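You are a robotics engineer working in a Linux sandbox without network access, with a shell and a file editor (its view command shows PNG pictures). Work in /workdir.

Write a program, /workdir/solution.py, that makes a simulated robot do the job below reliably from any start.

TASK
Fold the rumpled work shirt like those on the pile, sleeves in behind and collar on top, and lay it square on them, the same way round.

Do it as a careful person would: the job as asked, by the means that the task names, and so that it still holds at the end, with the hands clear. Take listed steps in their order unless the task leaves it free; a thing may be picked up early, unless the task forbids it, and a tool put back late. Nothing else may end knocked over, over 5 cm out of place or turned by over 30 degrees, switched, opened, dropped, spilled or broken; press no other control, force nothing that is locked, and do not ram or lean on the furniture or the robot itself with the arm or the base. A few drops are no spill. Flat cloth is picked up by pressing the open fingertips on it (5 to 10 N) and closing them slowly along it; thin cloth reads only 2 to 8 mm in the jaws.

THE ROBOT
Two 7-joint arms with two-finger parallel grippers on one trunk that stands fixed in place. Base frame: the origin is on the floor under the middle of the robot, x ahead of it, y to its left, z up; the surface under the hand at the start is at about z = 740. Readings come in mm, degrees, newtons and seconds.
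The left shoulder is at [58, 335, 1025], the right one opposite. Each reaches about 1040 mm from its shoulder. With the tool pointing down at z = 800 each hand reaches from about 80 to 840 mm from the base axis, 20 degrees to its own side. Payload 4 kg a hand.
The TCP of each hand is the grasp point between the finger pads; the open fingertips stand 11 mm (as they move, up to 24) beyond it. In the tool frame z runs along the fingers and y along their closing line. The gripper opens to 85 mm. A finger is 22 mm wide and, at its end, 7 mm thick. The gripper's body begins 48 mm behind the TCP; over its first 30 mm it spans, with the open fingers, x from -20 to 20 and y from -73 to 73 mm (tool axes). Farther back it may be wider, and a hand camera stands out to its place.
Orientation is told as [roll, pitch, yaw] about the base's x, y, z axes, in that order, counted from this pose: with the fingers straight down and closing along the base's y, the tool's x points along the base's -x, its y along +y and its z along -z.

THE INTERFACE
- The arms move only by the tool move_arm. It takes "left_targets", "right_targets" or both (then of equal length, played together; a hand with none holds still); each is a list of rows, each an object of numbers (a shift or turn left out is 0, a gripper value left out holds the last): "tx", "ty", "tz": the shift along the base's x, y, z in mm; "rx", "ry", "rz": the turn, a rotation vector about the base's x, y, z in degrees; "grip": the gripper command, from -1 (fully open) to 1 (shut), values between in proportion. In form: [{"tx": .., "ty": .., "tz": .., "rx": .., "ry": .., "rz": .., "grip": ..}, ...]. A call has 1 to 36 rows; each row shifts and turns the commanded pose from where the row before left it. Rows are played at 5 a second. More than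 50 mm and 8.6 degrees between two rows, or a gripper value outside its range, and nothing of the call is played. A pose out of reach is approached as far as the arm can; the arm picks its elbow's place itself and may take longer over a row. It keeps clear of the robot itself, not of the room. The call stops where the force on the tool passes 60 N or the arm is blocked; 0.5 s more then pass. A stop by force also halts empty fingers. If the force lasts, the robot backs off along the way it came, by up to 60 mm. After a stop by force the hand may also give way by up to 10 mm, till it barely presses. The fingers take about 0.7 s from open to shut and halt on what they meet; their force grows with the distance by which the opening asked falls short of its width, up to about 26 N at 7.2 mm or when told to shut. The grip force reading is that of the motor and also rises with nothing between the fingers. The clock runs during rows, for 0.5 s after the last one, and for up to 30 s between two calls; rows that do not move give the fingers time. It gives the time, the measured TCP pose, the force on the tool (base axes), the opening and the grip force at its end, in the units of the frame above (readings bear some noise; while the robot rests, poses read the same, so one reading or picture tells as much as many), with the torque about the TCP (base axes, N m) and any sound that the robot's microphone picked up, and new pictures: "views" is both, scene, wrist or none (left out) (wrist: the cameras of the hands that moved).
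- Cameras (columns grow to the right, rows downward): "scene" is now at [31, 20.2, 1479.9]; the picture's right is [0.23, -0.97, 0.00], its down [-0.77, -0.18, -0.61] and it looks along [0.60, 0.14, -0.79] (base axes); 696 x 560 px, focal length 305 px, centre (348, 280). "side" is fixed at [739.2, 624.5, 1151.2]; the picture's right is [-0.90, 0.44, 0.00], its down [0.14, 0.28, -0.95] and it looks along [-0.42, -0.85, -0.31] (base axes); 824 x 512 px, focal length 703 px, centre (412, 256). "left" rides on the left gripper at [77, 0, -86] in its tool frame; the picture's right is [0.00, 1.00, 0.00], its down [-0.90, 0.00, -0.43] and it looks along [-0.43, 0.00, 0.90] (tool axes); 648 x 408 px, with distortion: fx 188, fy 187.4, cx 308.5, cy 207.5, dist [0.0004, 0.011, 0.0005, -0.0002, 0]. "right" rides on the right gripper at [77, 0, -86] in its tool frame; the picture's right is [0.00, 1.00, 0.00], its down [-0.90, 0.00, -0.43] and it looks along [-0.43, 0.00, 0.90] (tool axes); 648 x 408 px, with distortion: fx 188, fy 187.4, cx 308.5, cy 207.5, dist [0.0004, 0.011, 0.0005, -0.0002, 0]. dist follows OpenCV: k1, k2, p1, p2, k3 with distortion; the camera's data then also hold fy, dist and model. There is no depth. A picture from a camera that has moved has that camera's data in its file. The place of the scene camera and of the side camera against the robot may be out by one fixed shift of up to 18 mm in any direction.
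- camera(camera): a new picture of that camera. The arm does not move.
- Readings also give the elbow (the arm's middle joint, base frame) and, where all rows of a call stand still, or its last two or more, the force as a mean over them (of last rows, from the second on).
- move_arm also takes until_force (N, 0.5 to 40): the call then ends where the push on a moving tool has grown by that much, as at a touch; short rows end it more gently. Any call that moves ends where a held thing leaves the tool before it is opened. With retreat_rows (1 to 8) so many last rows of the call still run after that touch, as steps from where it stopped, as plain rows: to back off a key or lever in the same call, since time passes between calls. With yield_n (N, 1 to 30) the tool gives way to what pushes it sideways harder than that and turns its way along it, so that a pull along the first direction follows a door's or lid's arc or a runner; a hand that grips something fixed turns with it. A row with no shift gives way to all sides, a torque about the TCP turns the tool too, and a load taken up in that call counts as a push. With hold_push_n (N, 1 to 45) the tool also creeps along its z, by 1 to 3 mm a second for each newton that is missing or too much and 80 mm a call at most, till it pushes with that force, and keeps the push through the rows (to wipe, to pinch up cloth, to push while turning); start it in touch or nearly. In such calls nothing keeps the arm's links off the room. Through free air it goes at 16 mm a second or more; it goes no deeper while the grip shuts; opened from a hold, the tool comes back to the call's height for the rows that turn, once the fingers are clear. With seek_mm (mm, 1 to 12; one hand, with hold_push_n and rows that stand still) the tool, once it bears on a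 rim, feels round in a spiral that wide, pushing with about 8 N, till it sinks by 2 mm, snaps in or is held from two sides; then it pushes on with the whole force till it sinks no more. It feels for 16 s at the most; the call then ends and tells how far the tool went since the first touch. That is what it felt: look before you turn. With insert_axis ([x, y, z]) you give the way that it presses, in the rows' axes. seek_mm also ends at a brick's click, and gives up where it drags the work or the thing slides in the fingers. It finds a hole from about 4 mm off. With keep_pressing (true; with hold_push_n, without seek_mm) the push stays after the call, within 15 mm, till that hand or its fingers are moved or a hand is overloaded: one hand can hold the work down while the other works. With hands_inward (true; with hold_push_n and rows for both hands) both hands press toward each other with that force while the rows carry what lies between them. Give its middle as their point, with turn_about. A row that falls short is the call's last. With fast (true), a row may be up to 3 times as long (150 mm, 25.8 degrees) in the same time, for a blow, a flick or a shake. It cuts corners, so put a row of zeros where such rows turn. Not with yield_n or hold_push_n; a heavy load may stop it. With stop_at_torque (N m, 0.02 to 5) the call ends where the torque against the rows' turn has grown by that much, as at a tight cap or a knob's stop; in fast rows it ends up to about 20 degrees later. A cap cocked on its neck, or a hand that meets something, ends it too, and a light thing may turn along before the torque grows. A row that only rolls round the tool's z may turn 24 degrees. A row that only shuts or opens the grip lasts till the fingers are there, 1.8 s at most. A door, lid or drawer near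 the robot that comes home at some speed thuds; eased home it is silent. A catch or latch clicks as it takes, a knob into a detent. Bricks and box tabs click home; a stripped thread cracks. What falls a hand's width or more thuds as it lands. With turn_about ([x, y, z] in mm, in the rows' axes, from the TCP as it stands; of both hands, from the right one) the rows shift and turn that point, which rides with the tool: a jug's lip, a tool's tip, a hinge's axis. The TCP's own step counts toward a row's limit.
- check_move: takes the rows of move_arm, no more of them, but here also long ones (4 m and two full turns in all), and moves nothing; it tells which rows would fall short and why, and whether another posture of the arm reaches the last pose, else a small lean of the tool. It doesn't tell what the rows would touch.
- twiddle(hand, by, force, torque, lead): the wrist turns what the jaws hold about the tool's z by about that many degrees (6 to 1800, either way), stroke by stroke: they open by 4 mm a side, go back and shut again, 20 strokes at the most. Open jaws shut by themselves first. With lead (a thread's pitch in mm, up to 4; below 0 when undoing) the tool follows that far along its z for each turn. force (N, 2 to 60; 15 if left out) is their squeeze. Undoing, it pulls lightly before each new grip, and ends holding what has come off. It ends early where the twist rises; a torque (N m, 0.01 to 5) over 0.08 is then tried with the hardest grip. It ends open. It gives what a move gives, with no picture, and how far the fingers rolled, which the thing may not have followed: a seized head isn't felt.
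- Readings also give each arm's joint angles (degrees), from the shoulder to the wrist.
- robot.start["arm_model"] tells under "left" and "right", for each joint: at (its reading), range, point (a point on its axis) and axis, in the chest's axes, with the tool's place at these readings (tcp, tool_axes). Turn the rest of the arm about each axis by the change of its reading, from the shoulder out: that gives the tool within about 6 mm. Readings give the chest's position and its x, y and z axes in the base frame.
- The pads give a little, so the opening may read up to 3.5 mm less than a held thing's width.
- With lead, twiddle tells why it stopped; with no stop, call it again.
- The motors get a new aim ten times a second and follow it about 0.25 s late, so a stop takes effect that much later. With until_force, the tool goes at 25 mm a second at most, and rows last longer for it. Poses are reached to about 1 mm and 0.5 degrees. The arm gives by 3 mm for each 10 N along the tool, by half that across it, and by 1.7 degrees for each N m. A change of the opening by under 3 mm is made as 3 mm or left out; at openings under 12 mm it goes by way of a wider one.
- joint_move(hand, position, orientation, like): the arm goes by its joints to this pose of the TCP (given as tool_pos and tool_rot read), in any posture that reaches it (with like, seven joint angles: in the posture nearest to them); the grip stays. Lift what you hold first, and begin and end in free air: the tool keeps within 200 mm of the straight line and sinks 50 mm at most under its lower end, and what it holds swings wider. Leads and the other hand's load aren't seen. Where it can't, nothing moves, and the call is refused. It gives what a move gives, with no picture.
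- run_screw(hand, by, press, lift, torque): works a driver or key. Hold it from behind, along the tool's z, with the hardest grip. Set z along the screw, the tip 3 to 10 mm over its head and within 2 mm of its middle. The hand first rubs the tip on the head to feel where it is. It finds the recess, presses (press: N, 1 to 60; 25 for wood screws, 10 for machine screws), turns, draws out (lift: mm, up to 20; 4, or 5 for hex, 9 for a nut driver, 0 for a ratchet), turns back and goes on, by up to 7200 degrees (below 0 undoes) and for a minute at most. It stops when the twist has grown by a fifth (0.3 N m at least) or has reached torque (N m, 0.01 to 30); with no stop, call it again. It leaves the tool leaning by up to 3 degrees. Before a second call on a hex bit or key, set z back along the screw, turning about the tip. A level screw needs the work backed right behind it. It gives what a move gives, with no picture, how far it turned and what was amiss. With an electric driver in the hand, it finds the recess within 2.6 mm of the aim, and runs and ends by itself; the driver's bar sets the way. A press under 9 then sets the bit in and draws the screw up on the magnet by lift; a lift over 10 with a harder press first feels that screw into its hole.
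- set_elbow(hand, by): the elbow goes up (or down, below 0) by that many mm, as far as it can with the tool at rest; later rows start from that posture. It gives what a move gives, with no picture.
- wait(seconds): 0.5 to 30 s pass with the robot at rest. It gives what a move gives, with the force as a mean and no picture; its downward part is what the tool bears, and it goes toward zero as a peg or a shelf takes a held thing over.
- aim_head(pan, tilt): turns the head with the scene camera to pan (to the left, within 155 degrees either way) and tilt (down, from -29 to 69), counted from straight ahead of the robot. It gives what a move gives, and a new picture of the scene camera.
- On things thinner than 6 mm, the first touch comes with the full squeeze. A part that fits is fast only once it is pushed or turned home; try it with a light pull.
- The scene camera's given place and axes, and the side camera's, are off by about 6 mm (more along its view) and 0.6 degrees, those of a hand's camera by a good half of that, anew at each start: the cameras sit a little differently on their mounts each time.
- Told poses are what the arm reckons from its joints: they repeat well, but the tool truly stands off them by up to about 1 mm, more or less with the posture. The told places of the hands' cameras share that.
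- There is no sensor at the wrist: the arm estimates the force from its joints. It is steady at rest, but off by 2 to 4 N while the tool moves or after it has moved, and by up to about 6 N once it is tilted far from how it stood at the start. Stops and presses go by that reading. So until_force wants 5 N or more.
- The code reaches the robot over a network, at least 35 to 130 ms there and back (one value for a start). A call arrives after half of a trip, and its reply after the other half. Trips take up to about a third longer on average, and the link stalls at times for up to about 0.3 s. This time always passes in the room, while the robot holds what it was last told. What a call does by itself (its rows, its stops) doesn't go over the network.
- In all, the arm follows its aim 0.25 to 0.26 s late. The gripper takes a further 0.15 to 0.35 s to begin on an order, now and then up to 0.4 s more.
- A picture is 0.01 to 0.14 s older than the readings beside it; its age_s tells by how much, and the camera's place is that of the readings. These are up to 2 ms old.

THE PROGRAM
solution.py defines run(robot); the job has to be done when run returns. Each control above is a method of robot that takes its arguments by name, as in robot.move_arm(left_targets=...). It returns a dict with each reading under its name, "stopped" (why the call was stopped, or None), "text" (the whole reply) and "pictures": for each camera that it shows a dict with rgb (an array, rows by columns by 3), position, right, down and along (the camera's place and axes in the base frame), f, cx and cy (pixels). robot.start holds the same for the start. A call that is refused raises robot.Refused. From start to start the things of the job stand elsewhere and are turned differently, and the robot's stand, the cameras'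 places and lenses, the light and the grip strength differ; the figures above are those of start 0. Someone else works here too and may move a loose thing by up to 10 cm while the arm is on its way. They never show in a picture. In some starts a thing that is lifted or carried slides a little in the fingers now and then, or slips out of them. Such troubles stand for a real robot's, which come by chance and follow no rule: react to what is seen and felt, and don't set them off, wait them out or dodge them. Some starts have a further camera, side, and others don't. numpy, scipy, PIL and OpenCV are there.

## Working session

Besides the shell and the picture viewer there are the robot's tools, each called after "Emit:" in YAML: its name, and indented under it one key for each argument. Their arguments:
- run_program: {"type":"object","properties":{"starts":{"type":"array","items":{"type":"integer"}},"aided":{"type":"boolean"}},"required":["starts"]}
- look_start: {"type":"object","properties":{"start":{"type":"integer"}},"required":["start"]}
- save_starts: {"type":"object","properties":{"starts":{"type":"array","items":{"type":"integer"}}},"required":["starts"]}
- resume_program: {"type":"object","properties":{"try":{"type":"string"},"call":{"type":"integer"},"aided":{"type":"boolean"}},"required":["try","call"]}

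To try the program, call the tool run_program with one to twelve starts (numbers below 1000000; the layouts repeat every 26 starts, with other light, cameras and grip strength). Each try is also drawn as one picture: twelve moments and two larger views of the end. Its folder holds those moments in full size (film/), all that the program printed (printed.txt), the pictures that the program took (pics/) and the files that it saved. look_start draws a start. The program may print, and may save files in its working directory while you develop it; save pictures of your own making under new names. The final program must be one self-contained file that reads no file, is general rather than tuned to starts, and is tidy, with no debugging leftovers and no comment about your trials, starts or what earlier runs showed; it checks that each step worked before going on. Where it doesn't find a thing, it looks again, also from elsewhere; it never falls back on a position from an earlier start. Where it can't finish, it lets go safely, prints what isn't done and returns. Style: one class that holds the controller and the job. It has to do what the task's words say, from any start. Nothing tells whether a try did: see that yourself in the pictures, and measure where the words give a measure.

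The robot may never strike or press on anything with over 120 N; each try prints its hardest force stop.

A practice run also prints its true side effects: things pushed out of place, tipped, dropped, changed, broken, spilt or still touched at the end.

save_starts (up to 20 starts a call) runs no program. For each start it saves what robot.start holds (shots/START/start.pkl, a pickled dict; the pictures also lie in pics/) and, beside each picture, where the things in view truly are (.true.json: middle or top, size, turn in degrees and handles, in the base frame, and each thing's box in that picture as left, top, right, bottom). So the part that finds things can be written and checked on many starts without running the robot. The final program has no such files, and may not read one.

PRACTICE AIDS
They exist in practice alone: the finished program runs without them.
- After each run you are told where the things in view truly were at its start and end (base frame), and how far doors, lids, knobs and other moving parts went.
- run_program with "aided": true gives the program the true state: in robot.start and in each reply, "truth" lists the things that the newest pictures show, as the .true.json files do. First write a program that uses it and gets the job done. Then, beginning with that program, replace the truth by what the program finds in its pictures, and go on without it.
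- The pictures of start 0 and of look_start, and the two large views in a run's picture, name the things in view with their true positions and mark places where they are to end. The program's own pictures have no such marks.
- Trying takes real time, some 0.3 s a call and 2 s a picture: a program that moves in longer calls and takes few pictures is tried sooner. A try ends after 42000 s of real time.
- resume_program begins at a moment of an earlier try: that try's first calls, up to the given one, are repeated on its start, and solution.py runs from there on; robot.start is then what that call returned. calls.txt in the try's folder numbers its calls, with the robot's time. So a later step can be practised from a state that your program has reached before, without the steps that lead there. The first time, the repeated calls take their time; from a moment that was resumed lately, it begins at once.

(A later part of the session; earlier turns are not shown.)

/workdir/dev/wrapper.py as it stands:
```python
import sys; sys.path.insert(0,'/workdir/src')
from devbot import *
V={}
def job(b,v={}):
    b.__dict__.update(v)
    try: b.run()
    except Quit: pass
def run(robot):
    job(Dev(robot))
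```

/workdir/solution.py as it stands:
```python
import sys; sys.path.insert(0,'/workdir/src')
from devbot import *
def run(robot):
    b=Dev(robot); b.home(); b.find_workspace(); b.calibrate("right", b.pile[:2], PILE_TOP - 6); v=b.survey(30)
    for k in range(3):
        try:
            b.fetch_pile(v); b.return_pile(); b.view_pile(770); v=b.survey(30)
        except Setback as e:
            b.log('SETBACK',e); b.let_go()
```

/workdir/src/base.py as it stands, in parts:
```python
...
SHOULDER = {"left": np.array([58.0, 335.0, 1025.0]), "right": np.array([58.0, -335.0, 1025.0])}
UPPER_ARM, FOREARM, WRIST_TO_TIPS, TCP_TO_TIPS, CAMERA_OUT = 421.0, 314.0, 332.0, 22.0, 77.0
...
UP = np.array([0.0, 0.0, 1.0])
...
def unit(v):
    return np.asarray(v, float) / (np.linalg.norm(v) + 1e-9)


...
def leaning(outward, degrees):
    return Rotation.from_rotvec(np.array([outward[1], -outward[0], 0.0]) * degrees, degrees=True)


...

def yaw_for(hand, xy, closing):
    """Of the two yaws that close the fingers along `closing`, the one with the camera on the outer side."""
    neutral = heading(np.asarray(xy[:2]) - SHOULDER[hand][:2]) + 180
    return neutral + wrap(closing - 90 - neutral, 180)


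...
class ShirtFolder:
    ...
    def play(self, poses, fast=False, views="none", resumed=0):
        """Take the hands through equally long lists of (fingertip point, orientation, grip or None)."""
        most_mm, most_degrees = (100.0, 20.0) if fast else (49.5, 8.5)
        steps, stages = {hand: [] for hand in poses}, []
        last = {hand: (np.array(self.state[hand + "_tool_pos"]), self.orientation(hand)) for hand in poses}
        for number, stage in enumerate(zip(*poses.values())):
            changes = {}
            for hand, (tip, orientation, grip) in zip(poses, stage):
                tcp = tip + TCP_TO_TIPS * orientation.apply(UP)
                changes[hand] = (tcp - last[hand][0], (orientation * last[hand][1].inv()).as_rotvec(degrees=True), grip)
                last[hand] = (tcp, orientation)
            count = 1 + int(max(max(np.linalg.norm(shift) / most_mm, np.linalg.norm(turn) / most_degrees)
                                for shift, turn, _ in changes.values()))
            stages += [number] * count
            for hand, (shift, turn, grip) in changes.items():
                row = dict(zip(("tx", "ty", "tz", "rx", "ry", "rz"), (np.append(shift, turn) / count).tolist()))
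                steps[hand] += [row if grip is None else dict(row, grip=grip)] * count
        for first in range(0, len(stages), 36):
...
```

```bash
cd /workdir && sed -n 800,1200p src/base.py
```

```text
        self.note("flat?", pose=pose, collar=cost, length=length, skew=skew, hem=slant, width=width, up=view.face_up(pose), creases=creases)
        if cost > 7 or not 590 < length < 690 or max(skew, slant) > 16 or width < 385:
            return None, np.inf
        return pose, max(cost / 6, abs(length - 650) / 30, skew / 9, slant / 8, (470 - width) / 40, creases / 0.055)

    def clear_side(self, view, ends):
        """Sign and pose of a side that shows from its hem corner to its shoulder, with the collar to the left."""
        sides = []
        for sign in (1, -1):
            pose, cost = view.side(sign)
            expected = any(np.linalg.norm(place(pose, (240 * sign, 0)) - end) < 130 for end in ends)
            self.note("side", sign=sign, pose=pose, cost=cost, expected=expected, up=view.face_up(pose))
            if cost < (18 if expected else 9.5) and 20 < wrap(pose[2]) < 160:
                sides.append((cost, sign, pose))
        return min(sides, key=lambda side: side[0], default=(0, 0, None))[1:]

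    def spread(self):
        """Lay the shirt flat and face down along the table; returns its view and pose."""
        ends, flips, misses = [], 0, 0
        while True:
            view = self.survey()
            pose, flaws = self.open_pose(view)
            lies_open = pose is not None
            if lies_open and not view.face_up(pose) and flaws < max(1, flips / 3):
                return view, pose
            if self.lays >= MOST_LAYS:
                raise Setback("the shirt would not lie flat")
            self.lays += 1
            sign, pose = (-1, pose) if lies_open else self.clear_side(view, ends)
            try:
                if sign and misses < 2 and (lies_open or flips < 3):
                    ends, flips = self.lay_by_side(view, pose, sign, lies_open), flips + 1
                else:
                    direction, floor = (NEAR, 0.5) if ends else (RIGHT, 7.0) if self.lays == 1 else (LEFT, 2.0)
                    ends, flips = self.lay_by_diagonal(view, direction, floor), 0
                misses = 0
            except Setback as setback:
                print(f"Spreading the shirt again: {setback}.")
                self.let_go()
                ends, misses = [], misses + 1

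    # ---- folding ----

    def check(self, faults):
        """Raise the first of the named faults that is present; the last attempt goes on regardless."""
        present = [name for name, found in faults.items() if found]
        if present and self.strict:
            raise Setback(present[0])
        return present

    def fold_over(self, spots, targets):
        """Swing the pinched edge over in an arc from `spots` to `targets`."""
        inward = 5 * unit(spots["left"] - spots["right"])
        ways = {}
        for hand, nearer in zip(HANDS, (-inward, inward)):
            middle, radius = (spots[hand] + targets[hand]) / 2 + nearer, (spots[hand] - targets[hand]) / 2
            ways[hand] = [above(middle + radius * np.cos(angle), 14 + 0.8 * np.linalg.norm(radius) * np.sin(angle))
                          for angle in np.radians([25, 50, 75, 105, 130, 155, 180])]
        self.carry(ways, step=36.0, ease=1)

    def fold_side(self, view, pose, sign, lines):
        """Fold the far (+1) or the near (-1) side with its sleeve onto the back; returns the new view and pose.

        `lines` tells for each hand how far from the middle line the fold is to lie at its end.
        """
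        def choose(seen):
            if sign > 0:
                shoulder = seen.rim(place(pose, (268, 590)), give=55)
            else:
                out = np.clip(place(pose, (0, 560))[0] - self.edge - 18, 265, 295)
                shoulder = seen.rim(place(pose, (-out, np.interp(out, SHIRT[5:3:-1, 0], SHIRT[5:3:-1, 1]))), give=30)
            return {"left": shoulder, "right": seen.rim(seen.hem_corner(pose, sign), give=40)}

        held, seen = self.take(view, choose, lift=15)
        pose = seen.follow(view, pose, pose)
        slack = {"left": 54, "right": 24} if sign > 0 else {"left": 68, "right": 30}
        self.fold_over(held, {hand: place(pose, unplace(pose, xy) * [-1, 1] + [sign * (2 * lines[hand] + slack[hand]), 0])
                              for hand, xy in held.items()})
        self.release({hand: place((0, 0, pose[2]), (-wipe * sign, 0)) for hand, wipe in (("left", 36), ("right", 50))})
        view = self.survey(7)
        pose = view.follow(seen, pose, pose, 90.0) if sign > 0 else pose
        self.note("sides", held=[unplace(pose, xy) for xy in held.values()], pose=pose, edges=[view.edges(pose, a) for a in (40, 150, 300, 450, 570)], neck=unplace(pose, view.frame(pose, 120)[2][:2]))
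        return view, pose

    def fold_sides(self, view, pose):
        """Fold both sides in; the second fold makes up in part for where the first has come to lie."""
        view, pose = self.fold_side(view, pose, 1, {hand: FOLD for hand in HANDS})
        far = {hand: np.mean([view.edges(pose, along)[1] for along in stations])
               for hand, stations in (("left", (430, 490, 550)), ("right", (50, 130, 210)))}
        self.check({"the first side is not folded straight": max(abs(edge - FOLD) for edge in far.values()) > 32})
        view, pose = self.fold_side(view, pose, -1, {hand: FOLD - np.clip((edge - FOLD) / 2, -12, 12) for hand, edge in far.items()})
        widths = [np.ptp(view.edges(pose, along)) for along in range(60, 541, 40)]
        self.check({"the sides are not folded straight": max(abs(np.mean(widths) - 2 * FOLD) / 30, np.ptp(widths) / 55) > 1})
        return view, pose

    def far_and_near(self, spots):
        """Share out two spots that lie one behind the other; the near hand ducks under the far one's arm."""
        spots = sorted(spots, key=lambda spot: -spot[0][0])
        far, near = min((HANDS, HANDS[::-1]), key=lambda hands: max(
            self.pinch_pose(hand, *spot, 3.0)[3] for hand, spot in zip(hands, spots)) + 8 * (hands[0] == "right"))
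        self.duck[near] = 1.0
        return dict(zip((far, near), spots))

    def fold_hem(self, view, pose):
        """Roll the hem over onto the shoulders; returns the package's view and pose."""
        def choose(seen):
            return self.far_and_near([(place(pose, (across, seen.ends(pose, across)[0] + 14)), pose[2] + 180, 45.0)
                                      for across in seen.edges(pose, 40) + (26, -26)])

        pose = view.frame(pose, 120)[0]
        held, view = self.take(view, choose, floor=2.0, scoop=4, lift=20)
        pose, _, neck, _ = view.frame(pose, 120)
        length, way = np.linalg.norm(neck[:2] - pose[:2]), toward(pose[2])
        drag = place(pose, (0, 620))[1] - max(300.0, self.pile_edge() + 375)
        if drag > 40:
            self.carry({hand: [above(xy + 8 * way, 70), above(xy + (12 - drag) * way, 70)] for hand, xy in held.items()}, ease=1)
            pose, held = np.append(pose[:2] - drag * way, pose[2]), {hand: xy - drag * way for hand, xy in held.items()}
        reach = 2 * (length + GROWTH - FOLDED_LENGTH) - 32
        stations = ((30, 75), (110, 85), (reach - 150, 85), (reach - 40, 46), (reach, 28))
        self.carry({hand: [above(xy + ahead * way, height) for ahead, height in stations] for hand, xy in held.items()}, ease=1)
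        self.release({hand: 54 * way for hand in HANDS})
        view = self.survey(12)
        pose = view.package(pose)
        self.check_package(view, pose)
        return view, pose

    def check_package(self, view, pose):
        edges = np.array([view.edges(pose, along) for along in range(30, 271, 10)])
        width, length = np.median(np.ptp(edges, axis=1)), view.length(pose)
        neck = view.frame(np.append(place(pose, (0, length - 670)), pose[2]), 120)[2]
        self.note("package", pose=pose, edges=edges[::4], ends=[view.ends(pose, a) for a in (-115, -75, 0, 75, 115)], neck=unplace(pose, neck[:2]))
        print(f"The folded shirt measures {width:.0f} by {length:.0f} mm.")
        self.check({"the folded shirt is not of the pile's size": max(abs(width - 2 * FOLD), abs(length + GROWTH - FOLDED_LENGTH)) > TOLERANCE,
                    "something sticks out of the folded shirt": np.abs(edges).max() > width / 2 + 20,
                    "the collar is not in the middle": abs(unplace(pose, neck[:2])[0]) > TOLERANCE})

    # ---- stacking ----

    def slide_pile(self, target):
        """Push the pile sideways to the pose `target` with the right hand's spread fingertips, low on its side."""
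        way = target[:2] - self.pile[:2]
        across = place((0, 0, self.pile[2]), (1, 0))
        normal = heading(across * np.sign(way @ across))
        slant = np.clip(wrap(heading(way) - normal), -28, 28)
        push = toward(normal + slant)
        contact = self.pile[:2] - push * (FOLD + 9) / np.cos(np.radians(slant))
        distance = way @ push
        yaw = yaw_for("right", contact + way / 2, self.pile[2])

        def low(mark, height=0.0):
            xy, turned = contact + mark * push, (target[2] - self.pile[2]) * np.clip(2 * mark / distance, 0, 1)
            for skew in range(0, 50, 3):
                outward = toward(self.pile[2] + turned - 90 + skew)
                lean = least_lean("right", above(xy, 60 * (mark < 0)), outward)
                if lean is not None and lean < 30:
                    break
            else:
                raise Setback("the pile's side is out of reach")
            if way[1] < 0:
                lean = max(lean, 15.0) if lean > -1 else lean
            elif lean > 9:
                # Turn the hand so that neither fingertip stands higher than the lowest shirt.
                turned += max(0.0, skew - np.degrees(np.arcsin(0.14 / np.sin(np.radians(lean)))))
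            turn = leaning(outward, lean) * Rotation.from_euler("z", yaw + turned, degrees=True)
            return above(xy, height + 2.5 + np.abs(turn.as_matrix()[2, :2]) @ [11, 33] - retraction(52)), turn, opening(52)

        self.approach({"right": (*low(-45)[:2], yaw)}, 52)
        self.play({"right": [low(-45, 40), low(-45, 12), low(-45)]})
        self.note("down", plan=low(-45)[0], off=self.tip("right") - low(-45)[0])
        self.play({"right": [low(-35), low(-25)]})
        self.note("down", plan=low(-25)[0], off=self.tip("right") - low(-25)[0])
        if self.tip("right")[2] > low(-25)[0][2] + 5:
            raise Setback("the fingers did not get down beside the pile")
        marks = np.append([-15, -5, 5, 17], np.linspace(32, max(distance - 10, 32), 2 + int(distance / 26)))
        self.play({"right": [low(mark) for mark in marks[marks < distance]]
                   + [low(distance), low(distance - 15), low(distance - 40, 5), low(distance - 40, 150)]})
        self.yaw["right"] += target[2] - self.pile[2]
        self.pile = np.append(self.pile[:2] + distance * push, target[2])

    def square_pile(self):
        """Measure the pile, and push its top shirt back if a push has slid it along the one below."""
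        for _ in range(3):
            left, right = self.locate_pile().edges(self.pile, 0)
            self.note("pile width", edges=[left, right])
            if right - left < 2 * FOLD + 25:
                return
            self.pile[:2] = place(self.pile, (left + FOLD, 0))
            self.slide_pile(np.append(place(self.pile, (right - left - 2 * FOLD + 15, 0)), self.pile[2]))
        raise Setback("the pile is not square")

    def fetch_pile(self, view):
        """Slide the pile toward the folded shirt if the left hand could not otherwise reach over it."""
        self.locate_pile()
        for attempt in range(3):
            corners = place(self.pile, [(-115, 205), (-115, -180)]) - SHOULDER["left"][:2]
            wanted = max(-y - np.sqrt(max(reach ** 2 - x ** 2, 0)) for (x, y), reach in zip(corners, (930, 860)))
            distance = min(wanted, view.outline[:, 1].min() - self.pile_edge() - 70)
            if distance < (50 if attempt else 30):
                return
            if self.pile_home is None:
                self.pile_home = self.pile.copy()
            self.slide_pile(self.pile + [0, distance, 0])
            self.square_pile()
        raise Setback("the pile could not be brought within reach")

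    def return_pile(self):
        """Push the pile back to where it stood."""
        for attempt in range(4):
            if self.pile_home is None or abs(self.pile_home[1] - self.pile[1]) < 18:
                return
            if attempt < 3:
                before, pose = self.view_pile(PILE_TOP + 5), self.pile
                self.slide_pile(self.pile_home)
                self.pile = self.view_pile(PILE_TOP + 5).follow(before, pose, self.pile)
                self.note("returned", pose=self.pile, home=self.pile_home)
        raise Setback("the pile is not back in its place")

    def stack(self, view, pose):
        """Lift the package by its fold, turn it, and lay it on the pile collar first, toward the robot."""
        def choose(seen):
            self.duck["right"] = 1.6
            spots = zip(HANDS, seen.edges(pose, 45)[::-1] + (-32, 32))
            return {hand: (place(pose, (across, seen.ends(pose, across)[0] - 7)), pose[2] + 180, 20.0) for hand, across in spots}

        _, view = self.take(view, choose, ALL_LAYERS, self.pinch_layers, width=50.0, floor=0.0)
        pose = view.package(np.append(place(pose, (0, -40)), pose[2]))
        across = {hand: unplace(pose, self.tip(hand)[:2])[0] for hand in HANDS}
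        bite = np.mean([unplace(pose, self.tip(hand)[:2])[1] for hand in HANDS])
        hang, lift = view.length(pose) - 45, PILE_TOP - TABLE
        last = 45 - (view.length(pose) + GROWTH) / 2
        self.note("stack", pose=pose, held=[unplace(pose, self.tip(hand)[:2]) for hand in HANDS], hang=hang)
        self.carry({hand: [above(place(pose, (across[hand], bite + ahead * hang)), rise * hang + 15)
                           for ahead, rise in ((0, 0.1), (0.15, 0.5), (0.3, 0.9), (0.2, 1.15))] for hand in HANDS}, step=38)
        self.on_pile = True
        origin, start = place(pose, (0, bite + 0.2 * hang)), place(self.pile, (0, last + hang + 25))
        turn = wrap(self.pile[2] + 180 - pose[2])
        yaws = {}
        for hand in HANDS:
            neutral = heading(self.pile[:2] - SHOULDER[hand][:2]) + 180
            yaws[hand] = np.clip(self.yaw[hand] + turn, neutral - 115, neutral + 115)
        route = [(*(origin + (start - origin) * done), pose[2] + turn * done) for done in np.linspace(0.2, 1, 5)]
        self.carry({hand: [above(place(stop, (across[hand], 0)), hang + lift + 35) for stop in route] for hand in HANDS},
                   yaws=yaws, step=38, ease=5, straighten=True)
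        stations = ((hang + 25, hang), (hang - 25, hang - 40), (90, 70), (35, 30), (0, 20))
        self.carry({hand: [above(place(self.pile, (-across[hand], last + ahead)), lift + height) for ahead, height in stations]
                    for hand in HANDS}, step=36)
        self.release({hand: place((0, 0, self.pile[2]), (0, -36)) for hand in HANDS}, width=40)

    def check_stack(self):
        """Check that the shirt lies on the pile, print up and within its edges; returns the faults."""
        view = self.view_pile(PILE_TOP + 10)
        overhang = (np.abs(unplace(self.pile, view.outline)).max(0) - (FOLD, FOLDED_LENGTH / 2)).max()
        lettering = unplace(self.pile, view.lettering())
        offset, slant = np.inf, np.inf
        if len(lettering) > 40:
            offset, slant = lettering.mean(0)[0], np.degrees(np.arctan(np.polyfit(*lettering.T, 1)[0]))
        self.note("placed", edges=[view.edges(self.pile, a) for a in (-150, -75, 0, 60, 120)], ends=[view.ends(self.pile, a) for a in (-115, -75, 0, 75, 115)], print=lettering.mean(0) if len(lettering) else 0, slant=slant, creases=view.creases(self.pile, 110, -150, 90))
        print(f"On the pile it overhangs by {overhang:.0f} mm, and its print is {abs(offset):.0f} mm off the middle.")
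        return self.check({"the shirt overhangs the pile": overhang > TOLERANCE + 5,
                           "the shirt does not lie square on the pile": abs(offset) > TOLERANCE + 5 or abs(slant) > 15})

    def clear_pile(self):
        """Take the shirt off the pile if it touches it, and put it down on the free part of the table."""
        for angle in (20, 110, -130, -30, 160):
            beside = self.shirt_in(*top_view(self.scan({"left": self.middle + 210, "right": self.middle - 210}), TABLE + 4))
            if beside and beside.outline[:, 1].min() > self.pile_edge() + 35:
                self.on_pile = False
                return
            view = self.view_pile(PILE_TOP)
            spot = view.rim(view.farthest(toward(self.pile[2] + angle)), give=55, inset=24)
            raised = (np.abs(unplace(self.pile, spot[0])) < (FOLD + 40, FOLDED_LENGTH / 2 + 40)).all()
            try:
                self.pinch({"right": spot}, floor=2.0 + raised * (PILE_TOP - TABLE), lift=120, **HEAP_PINCH)
                self.put_down("right")
            except Setback:
                self.let_go()
        raise Setback("the shirt could not be taken off the pile")

    # ---- the job ----

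    def prepare(self):
        self.home()
        self.find_workspace()
        self.calibrate("right", self.pile[:2], PILE_TOP - 6)
        heap = centre(self.survey(30).outline)
        self.park("right", heap[1] - 450)
        self.calibrate("left", heap, TABLE + 30)

    def start_over(self):
        self.let_go()
        if self.on_pile:
            self.clear_pile()
        self.locate_pile()
        self.return_pile()

    def fold_and_stack(self):
        """Returns what is amiss with the shirt on the pile."""
        view, pose = self.fold_hem(*self.fold_sides(*self.spread()))
        self.fetch_pile(view)
        self.stack(view, pose)
        return self.check_stack()

    def run(self):
        troubles = (Setback, self.robot.Refused)
        undone, prepared = [], False
        for attempt in range(ATTEMPTS):
            self.strict = attempt < ATTEMPTS - 1 and self.lays < MOST_LAYS - 5
            try:
                if prepared:
                    self.start_over()
                else:
                    self.prepare()
                    prepared = True
                undone = self.fold_and_stack()
                break
            except troubles as trouble:
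                print(f"Attempt {attempt + 1} did not work out: {trouble}.")
                undone = [f"the shirt is not folded and stacked ({trouble})"]
        for step in (self.let_go, self.return_pile, self.home):
            try:
                step()
            except troubles as trouble:
                undone.append(str(trouble))
        print("Not done: " + "; ".join(undone) + "." if undone else "The shirt lies folded on the pile.")

    def note(self, what, **facts):
        pass


def run(robot):
    ShirtFolder(robot).run()
```

```bash
cd /workdir && cat runs/019_start3/log.txt | cut -c1-260 | sed -n 1,70p; cat dev/mock2.py; cat dev/dry.py | head -80
```

```text
#1 [8.6|10] home<run(0) L[480, 290, 1079] w85.2 t0 F0 j3,7:-4,-6 R[431, -161, 1039] w85.2 t0 F0 j3,7:-45,142 
#2 [16.6|21] home<run(0) L[480, 290, 1078] w85.2 t0 F0 j3,7:-4,-6 R[480, -290, 1078] w85.2 t0 F2 j3,7:7,-3 
#3 [18.3|25] scan<find_workspace(1) L[380, 290, 1074] w85.2 t0 F1 j3,7:-5,-7 R[381, -290, 1075] w85.2 t0 F1 j3,7:5,-6 
#4 [20.7|30] scan<find_workspace(3) L[657, 291, 1077] w85.2 t3 F2 j3,7:-2,-4 R[656, -289, 1075] w85.2 t3 F1 j3,7:7,-1 
#5 [23.6|35] scan<view_pile(4) L[656, 289, 1077] w85.2 t3 F0 j3,7:-2,-4 R[513, -640, 1075] w85.2 t0 F2 j3,7:11,37 
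#6 [25.5|38] scan<view_pile(3) L[656, 290, 1077] w85.2 t3 F0 j3,7:-2,-4 R[730, -642, 1076] w85.2 t20 F1 j3,7:10,27 
   >> pile pose=[688.3, -642.6, -11.3] true=[[701.0, -650.0, 769.0, -9.0], [704.0, -659.0, 749.0, -12.0]]
#7 [27.8|40] calibrate<run(4) L[656, 290, 1077] w85.2 t3 F0 j3,7:-2,-4 R[620, -614, 1090] w85.2 t6 F2 j3,7:13,4 
#8 [29.9|44] calibrate<run(5) L[656, 290, 1077] w85.2 t3 F0 j3,7:-2,-4 R[656, -548, 1092] w85.2 t15 F1 j3,7:59,-78 
#9 [31.7|47] raise_elbows<calibrate(0) L[656, 290, 1077] w85.2 t3 F0 j3,7:-2,-4 R[656, -548, 1092] w85.2 t15 F1 j3,7:29,-87  right hand out of reach, approached as far as the arm can: row 1
#10 [34.5|50] calibrate<run(5) L[656, 290, 1077] w85.2 t3 F1 j3,7:-2,-4 R[620, -615, 1093] w85.2 t14 F1 j3,7:-41,-13 
#11 [36.2|53] raise_elbows<calibrate(0) L[656, 290, 1077] w85.2 t3 F1 j3,7:-2,-4 R[620, -615, 1093] w85.2 t14 F1 j3,7:-16,-4  right hand out of reach, approached as far as the arm can: row 1
#12 [38.2|58] calibrate<run(5) L[656, 290, 1077] w85.2 t3 F0 j3,7:-2,-4 R[587, -685, 1091] w85.2 t15 F1 j3,7:-62,78 
#13 [40.3|61] raise_elbows<calibrate(0) L[656, 290, 1077] w85.2 t3 F0 j3,7:-2,-4 R[587, -684, 1092] w85.2 t15 F1 j3,7:-27,89  right hand out of reach, approached as far as the arm can: row 1
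#14 [42.3|64] calibrate<run(5) L[656, 290, 1077] w85.2 t3 F0 j3,7:-2,-4 R[621, -616, 1092] w85.2 t14 F0 j3,7:46,16 
#15 [44.0|66] raise_elbows<calibrate(0) L[656, 290, 1077] w85.2 t3 F0 j3,7:-2,-4 R[621, -616, 1092] w85.2 t14 F1 j3,7:19,7  right hand out of reach, approached as far as the arm can: row 1
   >> bias right bias=[2.4, 1.5, 0.0] lean=15.0
#16 [46.4|71] scan<survey(5) L[513, 279, 1074] w85.2 t0 F2 j3,7:-3,-7 R[513, -143, 1074] w85.2 t0 F1 j3,7:5,-21 
#17 [47.6|74] scan<survey(3) L[731, 280, 1077] w85.2 t17 F2 j3,7:-2,-5 R[729, -140, 1075] w85.2 t17 F1 j3,7:7,-15 
     T [[592, 43, 795], [528, -20, 741], [570, 33, 741], [661, -76, 741]] neck [613, -3, 744] 0.13 873.0
#18 [50.6|79] scan<view_pile(5) L[731, 280, 1075] w85.2 t18 F2 j3,7:-2,-5 R[731, -636, 1075] w85.2 t21 F0 j3,7:5,26 
#19 [52.5|82] scan<view_pile(3) L[731, 280, 1075] w85.2 t18 F1 j3,7:-2,-5 R[511, -641, 1075] w85.2 t0 F1 j3,7:5,36 
   >> pile pose=[697.2, -653.9, -9.0] true=[[701.0, -650.0, 769.0, -9.0], [704.0, -659.0, 749.0, -12.0]]
#20 [54.9|84] approach<slide_pile(5) L[731, 280, 1075] w85.2 t18 F1 j3,7:-2,-5 R[511, -642, 1074] w52.4 t0 F1 j3,7:37,-51 
#21 [56.1|86] raise_elbows<approach(0) L[731, 280, 1075] w85.2 t18 F1 j3,7:-2,-5 R[511, -642, 1074] w52.4 t0 F0 j3,7:25,-55  right hand out of reach, approached as far as the arm can: row 1
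#22 [58.4|89] approach<slide_pile(5) L[731, 280, 1075] w85.2 t18 F1 j3,7:-2,-5 R[694, -797, 842] w52.4 t29 F1 j3,7:33,-70 
#23 [59.5|90] raise_elbows<approach(0) L[731, 280, 1075] w85.2 t18 F1 j3,7:-2,-5 R[693, -796, 842] w52.4 t29 F3 j3,7:27,-72  right hand out of reach, approached as far as the arm can: row 1
#24 [60.9|92] slide_pile<fetch_pile(4) L[731, 280, 1075] w85.2 t18 F1 j3,7:-2,-5 R[700, -848, 751] w52.4 t30 F2 j3,7:26,-72 
   >> down plan=[699.3, -848.2, 750.3] off=[0.397, 0.336, 0.295]
#25 [61.9|93] slide_pile<fetch_pile(2) L[731, 280, 1075] w85.2 t18 F1 j3,7:-2,-5 R[699, -829, 749] w52.4 t29 F1 j3,7:26,-73 
   >> down plan=[699.3, -828.2, 749.2] off=[-0.612, -0.644, -0.166]
#26 [67.2|105] slide_pile<fetch_pile(24) L[730, 280, 1075] w85.2 t18 F1 j3,7:-2,-5 R[699, -525, 890] w52.0 t0 F1 j3,7:14,-77 
#27 [69.2|108] scan<view_pile(6) L[731, 280, 1075] w85.2 t18 F0 j3,7:-2,-5 R[731, -336, 1075] w85.2 t17 F0 j3,7:-9,-2 
#28 [71.1|111] scan<view_pile(3) L[730, 280, 1075] w85.2 t18 F1 j3,7:-2,-5 R[513, -332, 1075] w85.2 t0 F3 j3,7:-10,-2 
   >> pile pose=[699.3, -334.2, -9.0] true=[[702.0, -324.0, 769.0, -6.0], [705.0, -339.0, 749.0, -9.0]]
   >> pile width edges=[-136.6, 137.5]
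#29 [72.7|114] scan<view_pile(1) L[730, 280, 1075] w85.2 t18 F1 j3,7:-2,-5 R[511, -328, 1075] w85.2 t0 F3 j3,7:-10,-3 
#30 [73.9|117] scan<view_pile(3) L[730, 280, 1075] w85.2 t18 F1 j3,7:-2,-5 R[730, -327, 1075] w85.2 t17 F2 j3,7:-8,-3 
   >> pile pose=[700.8, -327.0, -6.7] true=[[702.0, -324.0, 769.0, -6.0], [705.0, -339.0, 749.0, -9.0]]
#31 [76.1|119] approach<slide_pile(5) L[730, 280, 1075] w85.2 t18 F1 j3,7:-2,-5 R[730, -327, 1075] w52.0 t10 F1 j3,7:-24,78 
#32 [77.4|121] raise_elbows<approach(0) L[730, 280, 1075] w85.2 t18 F1 j3,7:-2,-5 R[730, -327, 1075] w52.0 t10 F1 j3,7:-13,80  right hand out of reach, approached as far as the arm can: row 1
#33 [79.9|124] approach<slide_pile(4) L[730, 280, 1075] w85.2 t18 F2 j3,7:-2,-5 R[706, -123, 899] w52.0 t13 F1 j3,7:-4,63  right hand out of reach, approached as far as the arm can: row 3 (row 3: joint 4 at its end (1 is at the shoulder); short by 23.0 mm and 
SETBACK the right hand fell short
#34 [82.1|127] let_go<run(1) L[730, 281, 1075] w50.4 t18 F2 j3,7:-2,-5 R[706, -123, 899] w52.0 t13 F2 j3,7:-4,63 
#35 [83.3|129] let_go<run(1) L[730, 281, 1075] w50.4 t18 F1 j3,7:-2,-5 R[706, -123, 899] w49.1 t13 F1 j3,7:-4,63 
#36 [85.3|132] let_go<run(3) L[730, 281, 1075] w50.4 t18 F1 j3,7:-2,-5 R[678, -132, 1098] w49.1 t9 F2 j3,7:-12,62 
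#37 [87.4|135] home<let_go(0) L[480, 290, 1078] w50.4 t0 F2 j3,7:-3,-6 R[677, -132, 1098] w49.1 t9 F2 j3,7:-12,62 
#38 [91.5|140] home<let_go(0) L[480, 290, 1078] w50.4 t0 F2 j3,7:-3,-6 R[480, -290, 1078] w49.1 t0 F1 j3,7:7,-3 
#39 [92.8|144] scan<view_pile(1) L[480, 290, 1078] w50.4 t0 F2 j3,7:-3,-6 R[512, -327, 1075] w85.2 t0 F2 j3,7:8,2 
#40 [94.7|148] scan<view_pile(3) L[480, 290, 1078] w50.4 t0 F1 j3,7:-3,-6 R[730, -327, 1075] w85.2 t17 F0 j3,7:8,2 
   >> pile pose=[700.8, -327.0, -6.7] true=[[702.0, -324.0, 769.0, -6.0], [705.0, -339.0, 749.0, -9.0]]
#41 [96.4|151] scan<view_pile(1) L[480, 290, 1078] w50.4 t0 F1 j3,7:-3,-6 R[730, -327, 1075] w85.2 t17 F0 j3,7:8,2 
#42 [97.5|154] scan<view_pile(3) L[480, 290, 1078] w50.4 t0 F1 j3,7:-3,-6 R[512, -327, 1075] w85.2 t0 F0 j3,7:7,2 
   >> pile pose=[700.7, -326.8, -6.6] true=[[702.0, -324.0, 769.0, -6.0], [705.0, -339.0, 749.0, -9.0]]
#43 [99.4|158] approach<slide_pile(5) L[480, 290, 1078] w50.4 t0 F1 j3,7:-3,-6 R[513, -328, 1075] w52.0 t0 F0 j3,7:-54,63 
#44 [101.0|160] raise_elbows<approach(0) L[480, 290, 1078] w50.4 t0 F2 j3,7:-3,-6 R[513, -327, 1075] w52.0 t0 F2 j3,7:-31,72  right hand out of reach, approached as far as the arm can: row 1
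#45 [103.5|165] approach<slide_pile(5) L[480, 290, 1078] w50.4 t0 F1 j3,7:-3,-6 R[696, -114, 892] w52.0 t14 F1 j3,7:-18,62  right hand out of reach, approached as far as the arm can: row 4 (row 4: joint 4 at its end (1 is at the shoulder); short by 14.0 mm and
SETBACK the right hand fell short
#46 [104.3|167] let_go<run(1) L[480, 290, 1078] w50.4 t0 F1 j3,7:-3,-6 R[696, -114, 892] w52.0 t14 F1 j3,7:-18,62 
#47 [105.5|169] let_go<run(1) L[480, 290, 1078] w50.4 t0 F1 j3,7:-3,-6 R[696, -114, 892] w49.1 t14 F1 j3,7:-18,62 
#48 [107.9|173] let_go<run(3) L[480, 290, 1078] w50.4 t0 F0 j3,7:-3,-6 R[667, -124, 1093] w49.1 t8 F1 j3,7:-21,60 
#49 [108.7|174] home<let_go(0) L[480, 290, 1078] w50.4 t0 F0 j3,7:-3,-6 R[667, -124, 1092] w49.1 t8 F2 j3,7:-21,60 
#50 [112.6|181] home<let_go(0) L[480, 290, 1078] w50.4 t0 F0 j3,7:-3,-6 R[480, -291, 1078] w49.1 t0 F2 j3,7:7,-3 
#51 [113.8|185] scan<view_pile(1) L[480, 290, 1078] w50.4 t0 F1 j3,7:-3,-6 R[512, -326, 1075] w85.2 t0 F2 j3,7:8,2 
#52 [115.0|188] scan<view_pile(3) L[480, 290, 1078] w50.4 t0 F2 j3,7:-3,-6 R[730, -327, 1075] w85.2 t17 F0 j3,7:8,2 
   >> pile pose=[700.7, -326.8, -6.6] true=[[702.0, -324.0, 769.0, -6.0], [705.0, -339.0, 749.0, -9.0]]
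#53 [116.0|191] scan<view_pile(1) L[480, 290, 1078] w50.4 t0 F2 j3,7:-3,-6 R[730, -327, 1075] w85.2 t18 F0 j3,7:7,3 
#54 [117.4|194] scan<view_pile(3) L[480, 290, 1078] w50.4 t0 F1 j3,7:-3,-6 R[511, -327, 1076] w85.2 t0 F3 j3,7:7,2 
   >> pile pose=[701.0, -327.2, -6.8] true=[[702.0, -324.0, 769.0, -6.0], [705.0, -339.0, 749.0, -9.0]]
#55 [119.2|197] approach<slide_pile(5) L[480, 290, 1078] w50.4 t0 F2 j3,7:-3,-6 R[512, -328, 1075] w52.0 t0 F0 j3,7:-54,63 
"""kinematic dry run of the job with drawn shirt states: reach, joint limits, clearance between arms"""
import sys,os; sys.path[:0]=['/workdir/dev','/workdir/src','/workdir']
from mock import Mock,kin
from devbot import *
import solution
from dry import *
def segd(a,b,c,d):
    t=np.linspace(0,1,8)[:,None]; return np.linalg.norm((a+(b-a)*t)[:,None]-(c+(d-c)*t)[None],axis=-1).min()
class M(Mock):
    def caps(s,h):
        p,R,P,_=s.arm[h].fk(s.q[h]); f=lambda *v:p+R@np.array(v,float); g=22+s.st[h+'_width']*.4
        return [(P[1],P[3],50),(P[3],P[5],46),(P[5],f(0,0,-120),46),(f(0,-g,-65),f(0,g,-65),22),(f(77,-10,-90),f(77,10,-90),22),(f(0,0,-50),f(0,0,10),14)]
    def move_arm(s,left_targets=None,right_targets=None,**kw):
        n=len(left_targets or right_targets); assert n<=36; text=''; best=(1e9,)
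        for k in range(n):
            r=super().move_arm(left_targets and left_targets[k:k+1],right_targets and right_targets[k:k+1],**kw); s.st['t']-=.6
            if r['text'] and not text: text=f'row {k} '+r['text']
            A,B=s.caps('left'),s.caps('right')
            best=min(best,min((segd(a[0],a[1],b[0],b[1])-a[2]-b[2],k,i,j) for i,a in enumerate(A) for j,b in enumerate(B)))
        if best[0]<45: text+=f'CLOSE {best[0]:.0f} {best[1:]}\n'
        j7=max(abs(s.q[h][k]) for h in s.q for k in(0,2,4,6))
        if j7>150: text+=f'CLOSE j7 {j7:.0f}\n'
        return s.out(.6,text)
for i in (map(int,sys.argv[1:]) if sys.argv[1:] else LAY):
    d=f'/tmp/mock_start{i}'; os.makedirs(d,exist_ok=True); os.chdir(d)
    if os.path.exists('log.txt'): os.remove('log.txt')
    m=M(i); b=D(m); b.setup(i)
    solution.job(b,solution.V.get(i,{})); print('==',i,'t',round(m.st['t']),'middle',round(b.middle),flush=True); os.system("grep -E 'reach|CLOSE|SETB' log.txt | sed 's/ w[0-9.]* / /g; s/ F0//g' | cut -c1-230")
import sys; sys.path[:0]=['/workdir/src']
from devbot import *
import base,os
LAY={1:(322,392,(676,-653,8)),3:(362,442,(688,-643,-11)),6:(270,242,(572,-747,16)),8:(220,392,(534,-698,17)),10:(270,940,(540,-139,7)),18:(322,880,(599,-58,-2)),22:(366,342,(640,-737,-10)),21:(268,342,(624,-582,14)),5:(220,792,(503,-158,-16)),11:(220,442,(457,-483,10)),25:(270,742,(573,-236,22)),20:(318,292,(612,-725,-8))}
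class D(Dev):
    def draw(s,poly,text=None):
        m=region(poly); c=np.full(m.shape+(3,),110,np.float32); c[m]=(55,95,150); b=m*np.float32(1)
        if text is not None:
            t=region(text); c[t]=200; b[t]=0
        return View(c,b,outlines(m,100)[0])
    def survey(s,*a):
        s.scan({"left": s.middle + 210, "right": s.middle - 210}); s.k+=1; P=(s.axis,s.middle-332,90); S=whole(SHIRT); x=s.edge+270
        box=lambda x0,x1,y0,y1:[(x0,y0),(x1,y0),(x1,y1),(x0,y1)]
        if s.k<=2: return s.draw(np.array([(x,s.middle-90)+125*toward(a) for a in range(0,360,20)]))
        if s.k==3:
            far=min(s.edge+530,850); h=np.array([far,s.middle-360]); p=np.array([0,0,139.]); p[:2]=h-place(p,(-240,0))
            return s.draw(place(p,np.vstack([SHIRT[1:]*[-1,1],SHIRT[:4:-1],[(300,480)]])))
        S[:,0]=np.minimum(S[:,0],255)
        if s.k==4: return s.draw(place(P,S),place(P,box(-60,60,460,480)))
        if s.k==6: S[:,0]=np.minimum(S[:,0],FOLD)
        if s.k>=7: S[:,0]=np.clip(S[:,0],-FOLD,FOLD)
        if s.k==8:
            S[:,1]=np.maximum(S[:,1],316); e=place(s.pile,whole(FOLDED))[:,1].max()
            P=(s.axis,min(s.middle-332,max(300,e+375)-620),90)
        return s.draw(place(P,S))
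    def find_workspace(s): s.scan({"left": 290, "right": -290}); s.locate_pile()
    def shirt_in(s,c,b): x,y=s.edge+310,min(s.middle-170,170)+130; return s.draw(np.array([(x,y),(x-60,y+300),(x+60,y+300)]))
    def view_pile(s,*a):
        y=s.pile[1]
        s.park("left",y+560)
        s.scan({"right": max(y, -640.0)}); return s.draw(place(s.pile,whole(FOLDED)),place(s.pile,[(-60,0),(60,0),(60,20),(-60,20)]))
    def dump(s,v): pass
    def check_hold(s): pass
    def hold(s): return 8
    def call(s,control,**k):
        if 'views' in k: k['views']='none'
        if control=='camera': return {'pictures':{'right':None}}
        r=dict(super().call(control,**k)); r['pictures']={'left':None,'right':None}
        s.log('        J',*[np.round(s.state[h+'_joint angles']).astype(int).tolist() for h in HANDS],'swivel',*[round(s.swivel(h)) for h in HANDS])
        open('texts.txt','a').write(f"#{s.n}\n{r['text']}\n")
        return r
    def setup(b,i):
        base.top_view=lambda *a:(0,MAP_X*0)
        b.k=0; b.edge,left,pile=LAY[i]; b.pile=np.array(pile,float)
        right=place(b.pile,whole(FOLDED))[:,1].max()+8; b.room=left-right
        b.middle=float(np.clip(100,min(right+380,(left+right)/2),max(left-380,(left+right)/2))); b.axis=float(max(b.edge+305,595)); b.want=int(os.environ.get('C',1))
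```

```bash
cd /workdir && python3 - <<'E'
s=open('src/base.py').read()
s=s.replace('''def yaw_for(hand, xy, closing):''','''def reaching(hand, tip, orientation):
    """The orientation, leaned outward as far as it takes for the arm to reach `tip`."""
    offset = tip - SHOULDER[hand]
    leaned = (leaning(unit(offset[:2]), lean) * orientation for lean in range(60))
    return next((turn for turn in leaned if np.linalg.norm(offset + WRIST_TO_TIPS * turn.apply(UP)) < 722), orientation)


def yaw_for(hand, xy, closing):''')
s=s.replace('''            for hand, (tip, orientation, grip) in zip(poses, stage):
                tcp =''','''            for hand, (tip, orientation, grip) in zip(poses, stage):
                orientation = reaching(hand, tip, orientation)
                tcp =''')
open('src/base.py','w').write(s)
E
cp solution.py dev/pushtest.py; cp dev/wrapper.py solution.py; time python3 dev/mock2.py
```

```text
== 1 t 274 middle 12
#82 [161.6|2] fold_hem<fold_and_stack(16) L[514, 255, 768] t6 j3,7:-15,18 R[741, 255, 768] t34 j3,7:6,-38  CLOSE 40 (15, 4, 2)
#83 [163.2|2] release<fold_hem(5) L[514, 309, 858] t6 j3,7:-21,29 R[741, 309, 858] t43 j3,7:6,-40  CLOSE 28 (4, 4, 2)
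#84 [165.0|2] scan<survey(6) L[708, 222, 1075] t13 j3,7:-9,-13 R[707, -198, 1075] t13 j3,7:7,-11  CLOSE 43 (0, 4, 2)
== 3 t 276 middle 62
#84 [164.8|2] fold_hem<fold_and_stack(14) L[553, 255, 768] t10 j3,7:-10,23 R[781, 255, 768] t41 j3,7:8,-34  CLOSE 30 (13, 4, 2)
#85 [166.4|2] release<fold_hem(5) L[553, 309, 858] t10 j3,7:-15,32 R[781, 309, 858] t50 j3,7:8,-36  CLOSE 24 (3, 4, 2)
#86 [168.2|3] scan<survey(6) L[730, 272, 1075] t18 j3,7:-4,-7 R[730, -148, 1075] t18 j3,7:11,-14  CLOSE 45 (0, 4, 2)
== 6 t 275 middle -138
#82 [161.2|2] approach<pinch(7) L[429, -414, 828] t40 j3,7:23,-37 R[710, -463, 846] t3 j3,7:-8,12  CLOSE 17 (5, 1, 0)
#84 [165.0|2] pinch<take(6) L[482, -456, 768] t40 j3,7:-3,-47 R[710, -456, 762] t3 j3,7:-8,11  CLOSE 31 (0, 1, 0)
#102 [196.4|3] approach<pinch_layers(5) L[670, -141, 843] t24 j3,7:6,-32 R[469, -161, 847] t14 j3,7:-24,3  CLOSE 10 (4, 2, 4)
#104 [199.8|3] pinch_layers<take(4) L[712, -137, 747] t24 j3,7:6,-31 R[479, -138, 746] t14 j3,7:-4,29  CLOSE 24 (0, 2, 4)
#105 [201.2|3] pinch_layers<take(4) L[719, -120, 752] t36 j3,7:16,-43 R[473, -121, 749] t26 j3,7:-21,43  CLOSE -3 (2, 1, 2)
#106 [204.8|3] stack<fold_and_stack(15) L[718, -61, 1096] t28 j3,7:-7,-12 R[473, -62, 1097] t16 j3,7:26,-7  CLOSE 27 (0, 1, 2)
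#109 [214.8|3] release<stack(5) L[372, -395, 889] t17 j3,7:5,-123 R[438, -631, 889] t0 j3,7:21,151  CLOSE j7 151
#110 [216.8|3] park<view_pile(7) L[439, 94, 1075] t0 j3,7:-4,-33 R[438, -631, 889] t0 j3,7:21,151  CLOSE j7 151
== 8 t 275 middle 12
#87 [171.6|2] release<fold_hem(5) L[482, 309, 858] t2 j3,7:-37,19 R[709, 308, 858] t38 j3,7:6,-42  CLOSE 33 (4, 4, 2)
#88 [173.4|2] scan<survey(6) L[651, 222, 1075] t2 j3,7:-25,-17 R[650, -198, 1075] t2 j3,7:5,-11  CLOSE 41 (0, 4, 2)
#110 [217.8|3] release<stack(5) L[332, -442, 889] t23 j3,7:9,-122 R[403, -677, 889] t0 j3,7:20,151  CLOSE j7 151
#111 [219.8|3] park<view_pile(7) L[440, 50, 1075] t0 j3,7:1,-36 R[403, -677, 889] t0 j3,7:20,151  CLOSE j7 151
== 10 t 236 middle 403
== 18 t 234 middle 470
#85 [168.4|2] release<fold_hem(5) L[741, 466, 858] t0 j3,7:2,12 R[514, 466, 858] t40 j3,7:3,-14  CLOSE 42 (4, 0, 1)
== 22 t 283 middle -38
#87 [171.8|2] fold_hem<fold_and_stack(16) L[557, 205, 768] t12 j3,7:-26,-4 R[785, 205, 768] t35 j3,7:3,-35  CLOSE 41 (15, 4, 2)
#88 [173.4|2] release<fold_hem(5) L[557, 259, 858] t10 j3,7:-37,10 R[785, 259, 858] t43 j3,7:3,-37  CLOSE 26 (4, 4, 2)
#89 [175.2|2] scan<survey(6) L[732, 172, 1075] t18 j3,7:-25,-23 R[731, -248, 1075] t18 j3,7:3,-7  CLOSE 41 (0, 4, 2)
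#106 [206.2|3] approach<pinch_layers(6) L[746, -41, 843] t24 j3,7:6,-22 R[528, -67, 844] t22 j3,7:-10,6  CLOSE 44 (4, 2, 4)
#108 [209.0|3] pinch_layers<take(4) L[795, -21, 751] t34 j3,7:16,-31 R[549, -21, 751] t30 j3,7:-31,17  CLOSE 34 (2, 1, 2)
== 21 t 269 middle -32
#85 [167.0|2] release<fold_hem(5) L[482, 265, 858] t3 j3,7:-40,10 R[709, 265, 858] t33 j3,7:2,-41  CLOSE 41 (4, 4, 2)
#86 [168.8|2] scan<survey(6) L[678, 178, 1075] t7 j3,7:-27,-22 R[677, -242, 1075] t7 j3,7:2,-8  CLOSE 42 (0, 4, 2)
== 5 t 227 middle 404
== 11 t 226 middle 64
#81 [157.8|2] release<fold_hem(5) L[482, 309, 858] t2 j3,7:-29,24 R[709, 308, 858] t38 j3,7:8,-41  CLOSE 33 (4, 4, 2)
#82 [159.6|2] scan<survey(6) L[651, 273, 1075] t2 j3,7:-18,-11 R[650, -147, 1075] t3 j3,7:7,-15  CLOSE 41 (0, 4, 2)
== 25 t 236 middle 332
#84 [165.0|2] fold_hem<fold_and_stack(9) L[710, -275, 810] t33 j3,7:7,-40 R[482, -275, 810] t3 j3,7:-2,25  CLOSE 36 (8, 2, 4)
#85 [168.4|2] fold_hem<fold_and_stack(14) L[709, 274, 768] t0 j3,7:5,-2 R[482, 274, 768] t29 j3,7:1,-18  CLOSE 41 (0, 2, 4)
== 20 t 278 middle -88
#103 [200.4|3] approach<pinch_layers(6) L[701, -92, 844] t22 j3,7:7,-26 R[485, -115, 845] t19 j3,7:-13,11  CLOSE 42 (4, 2, 4)
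#105 [203.2|3] pinch_layers<take(4) L[747, -71, 751] t33 j3,7:17,-35 R[501, -71, 750] t29 j3,7:-33,21  CLOSE 28 (2, 1, 2)
real	0m38.328s
user	0m36.768s
sys	0m0.660s
```

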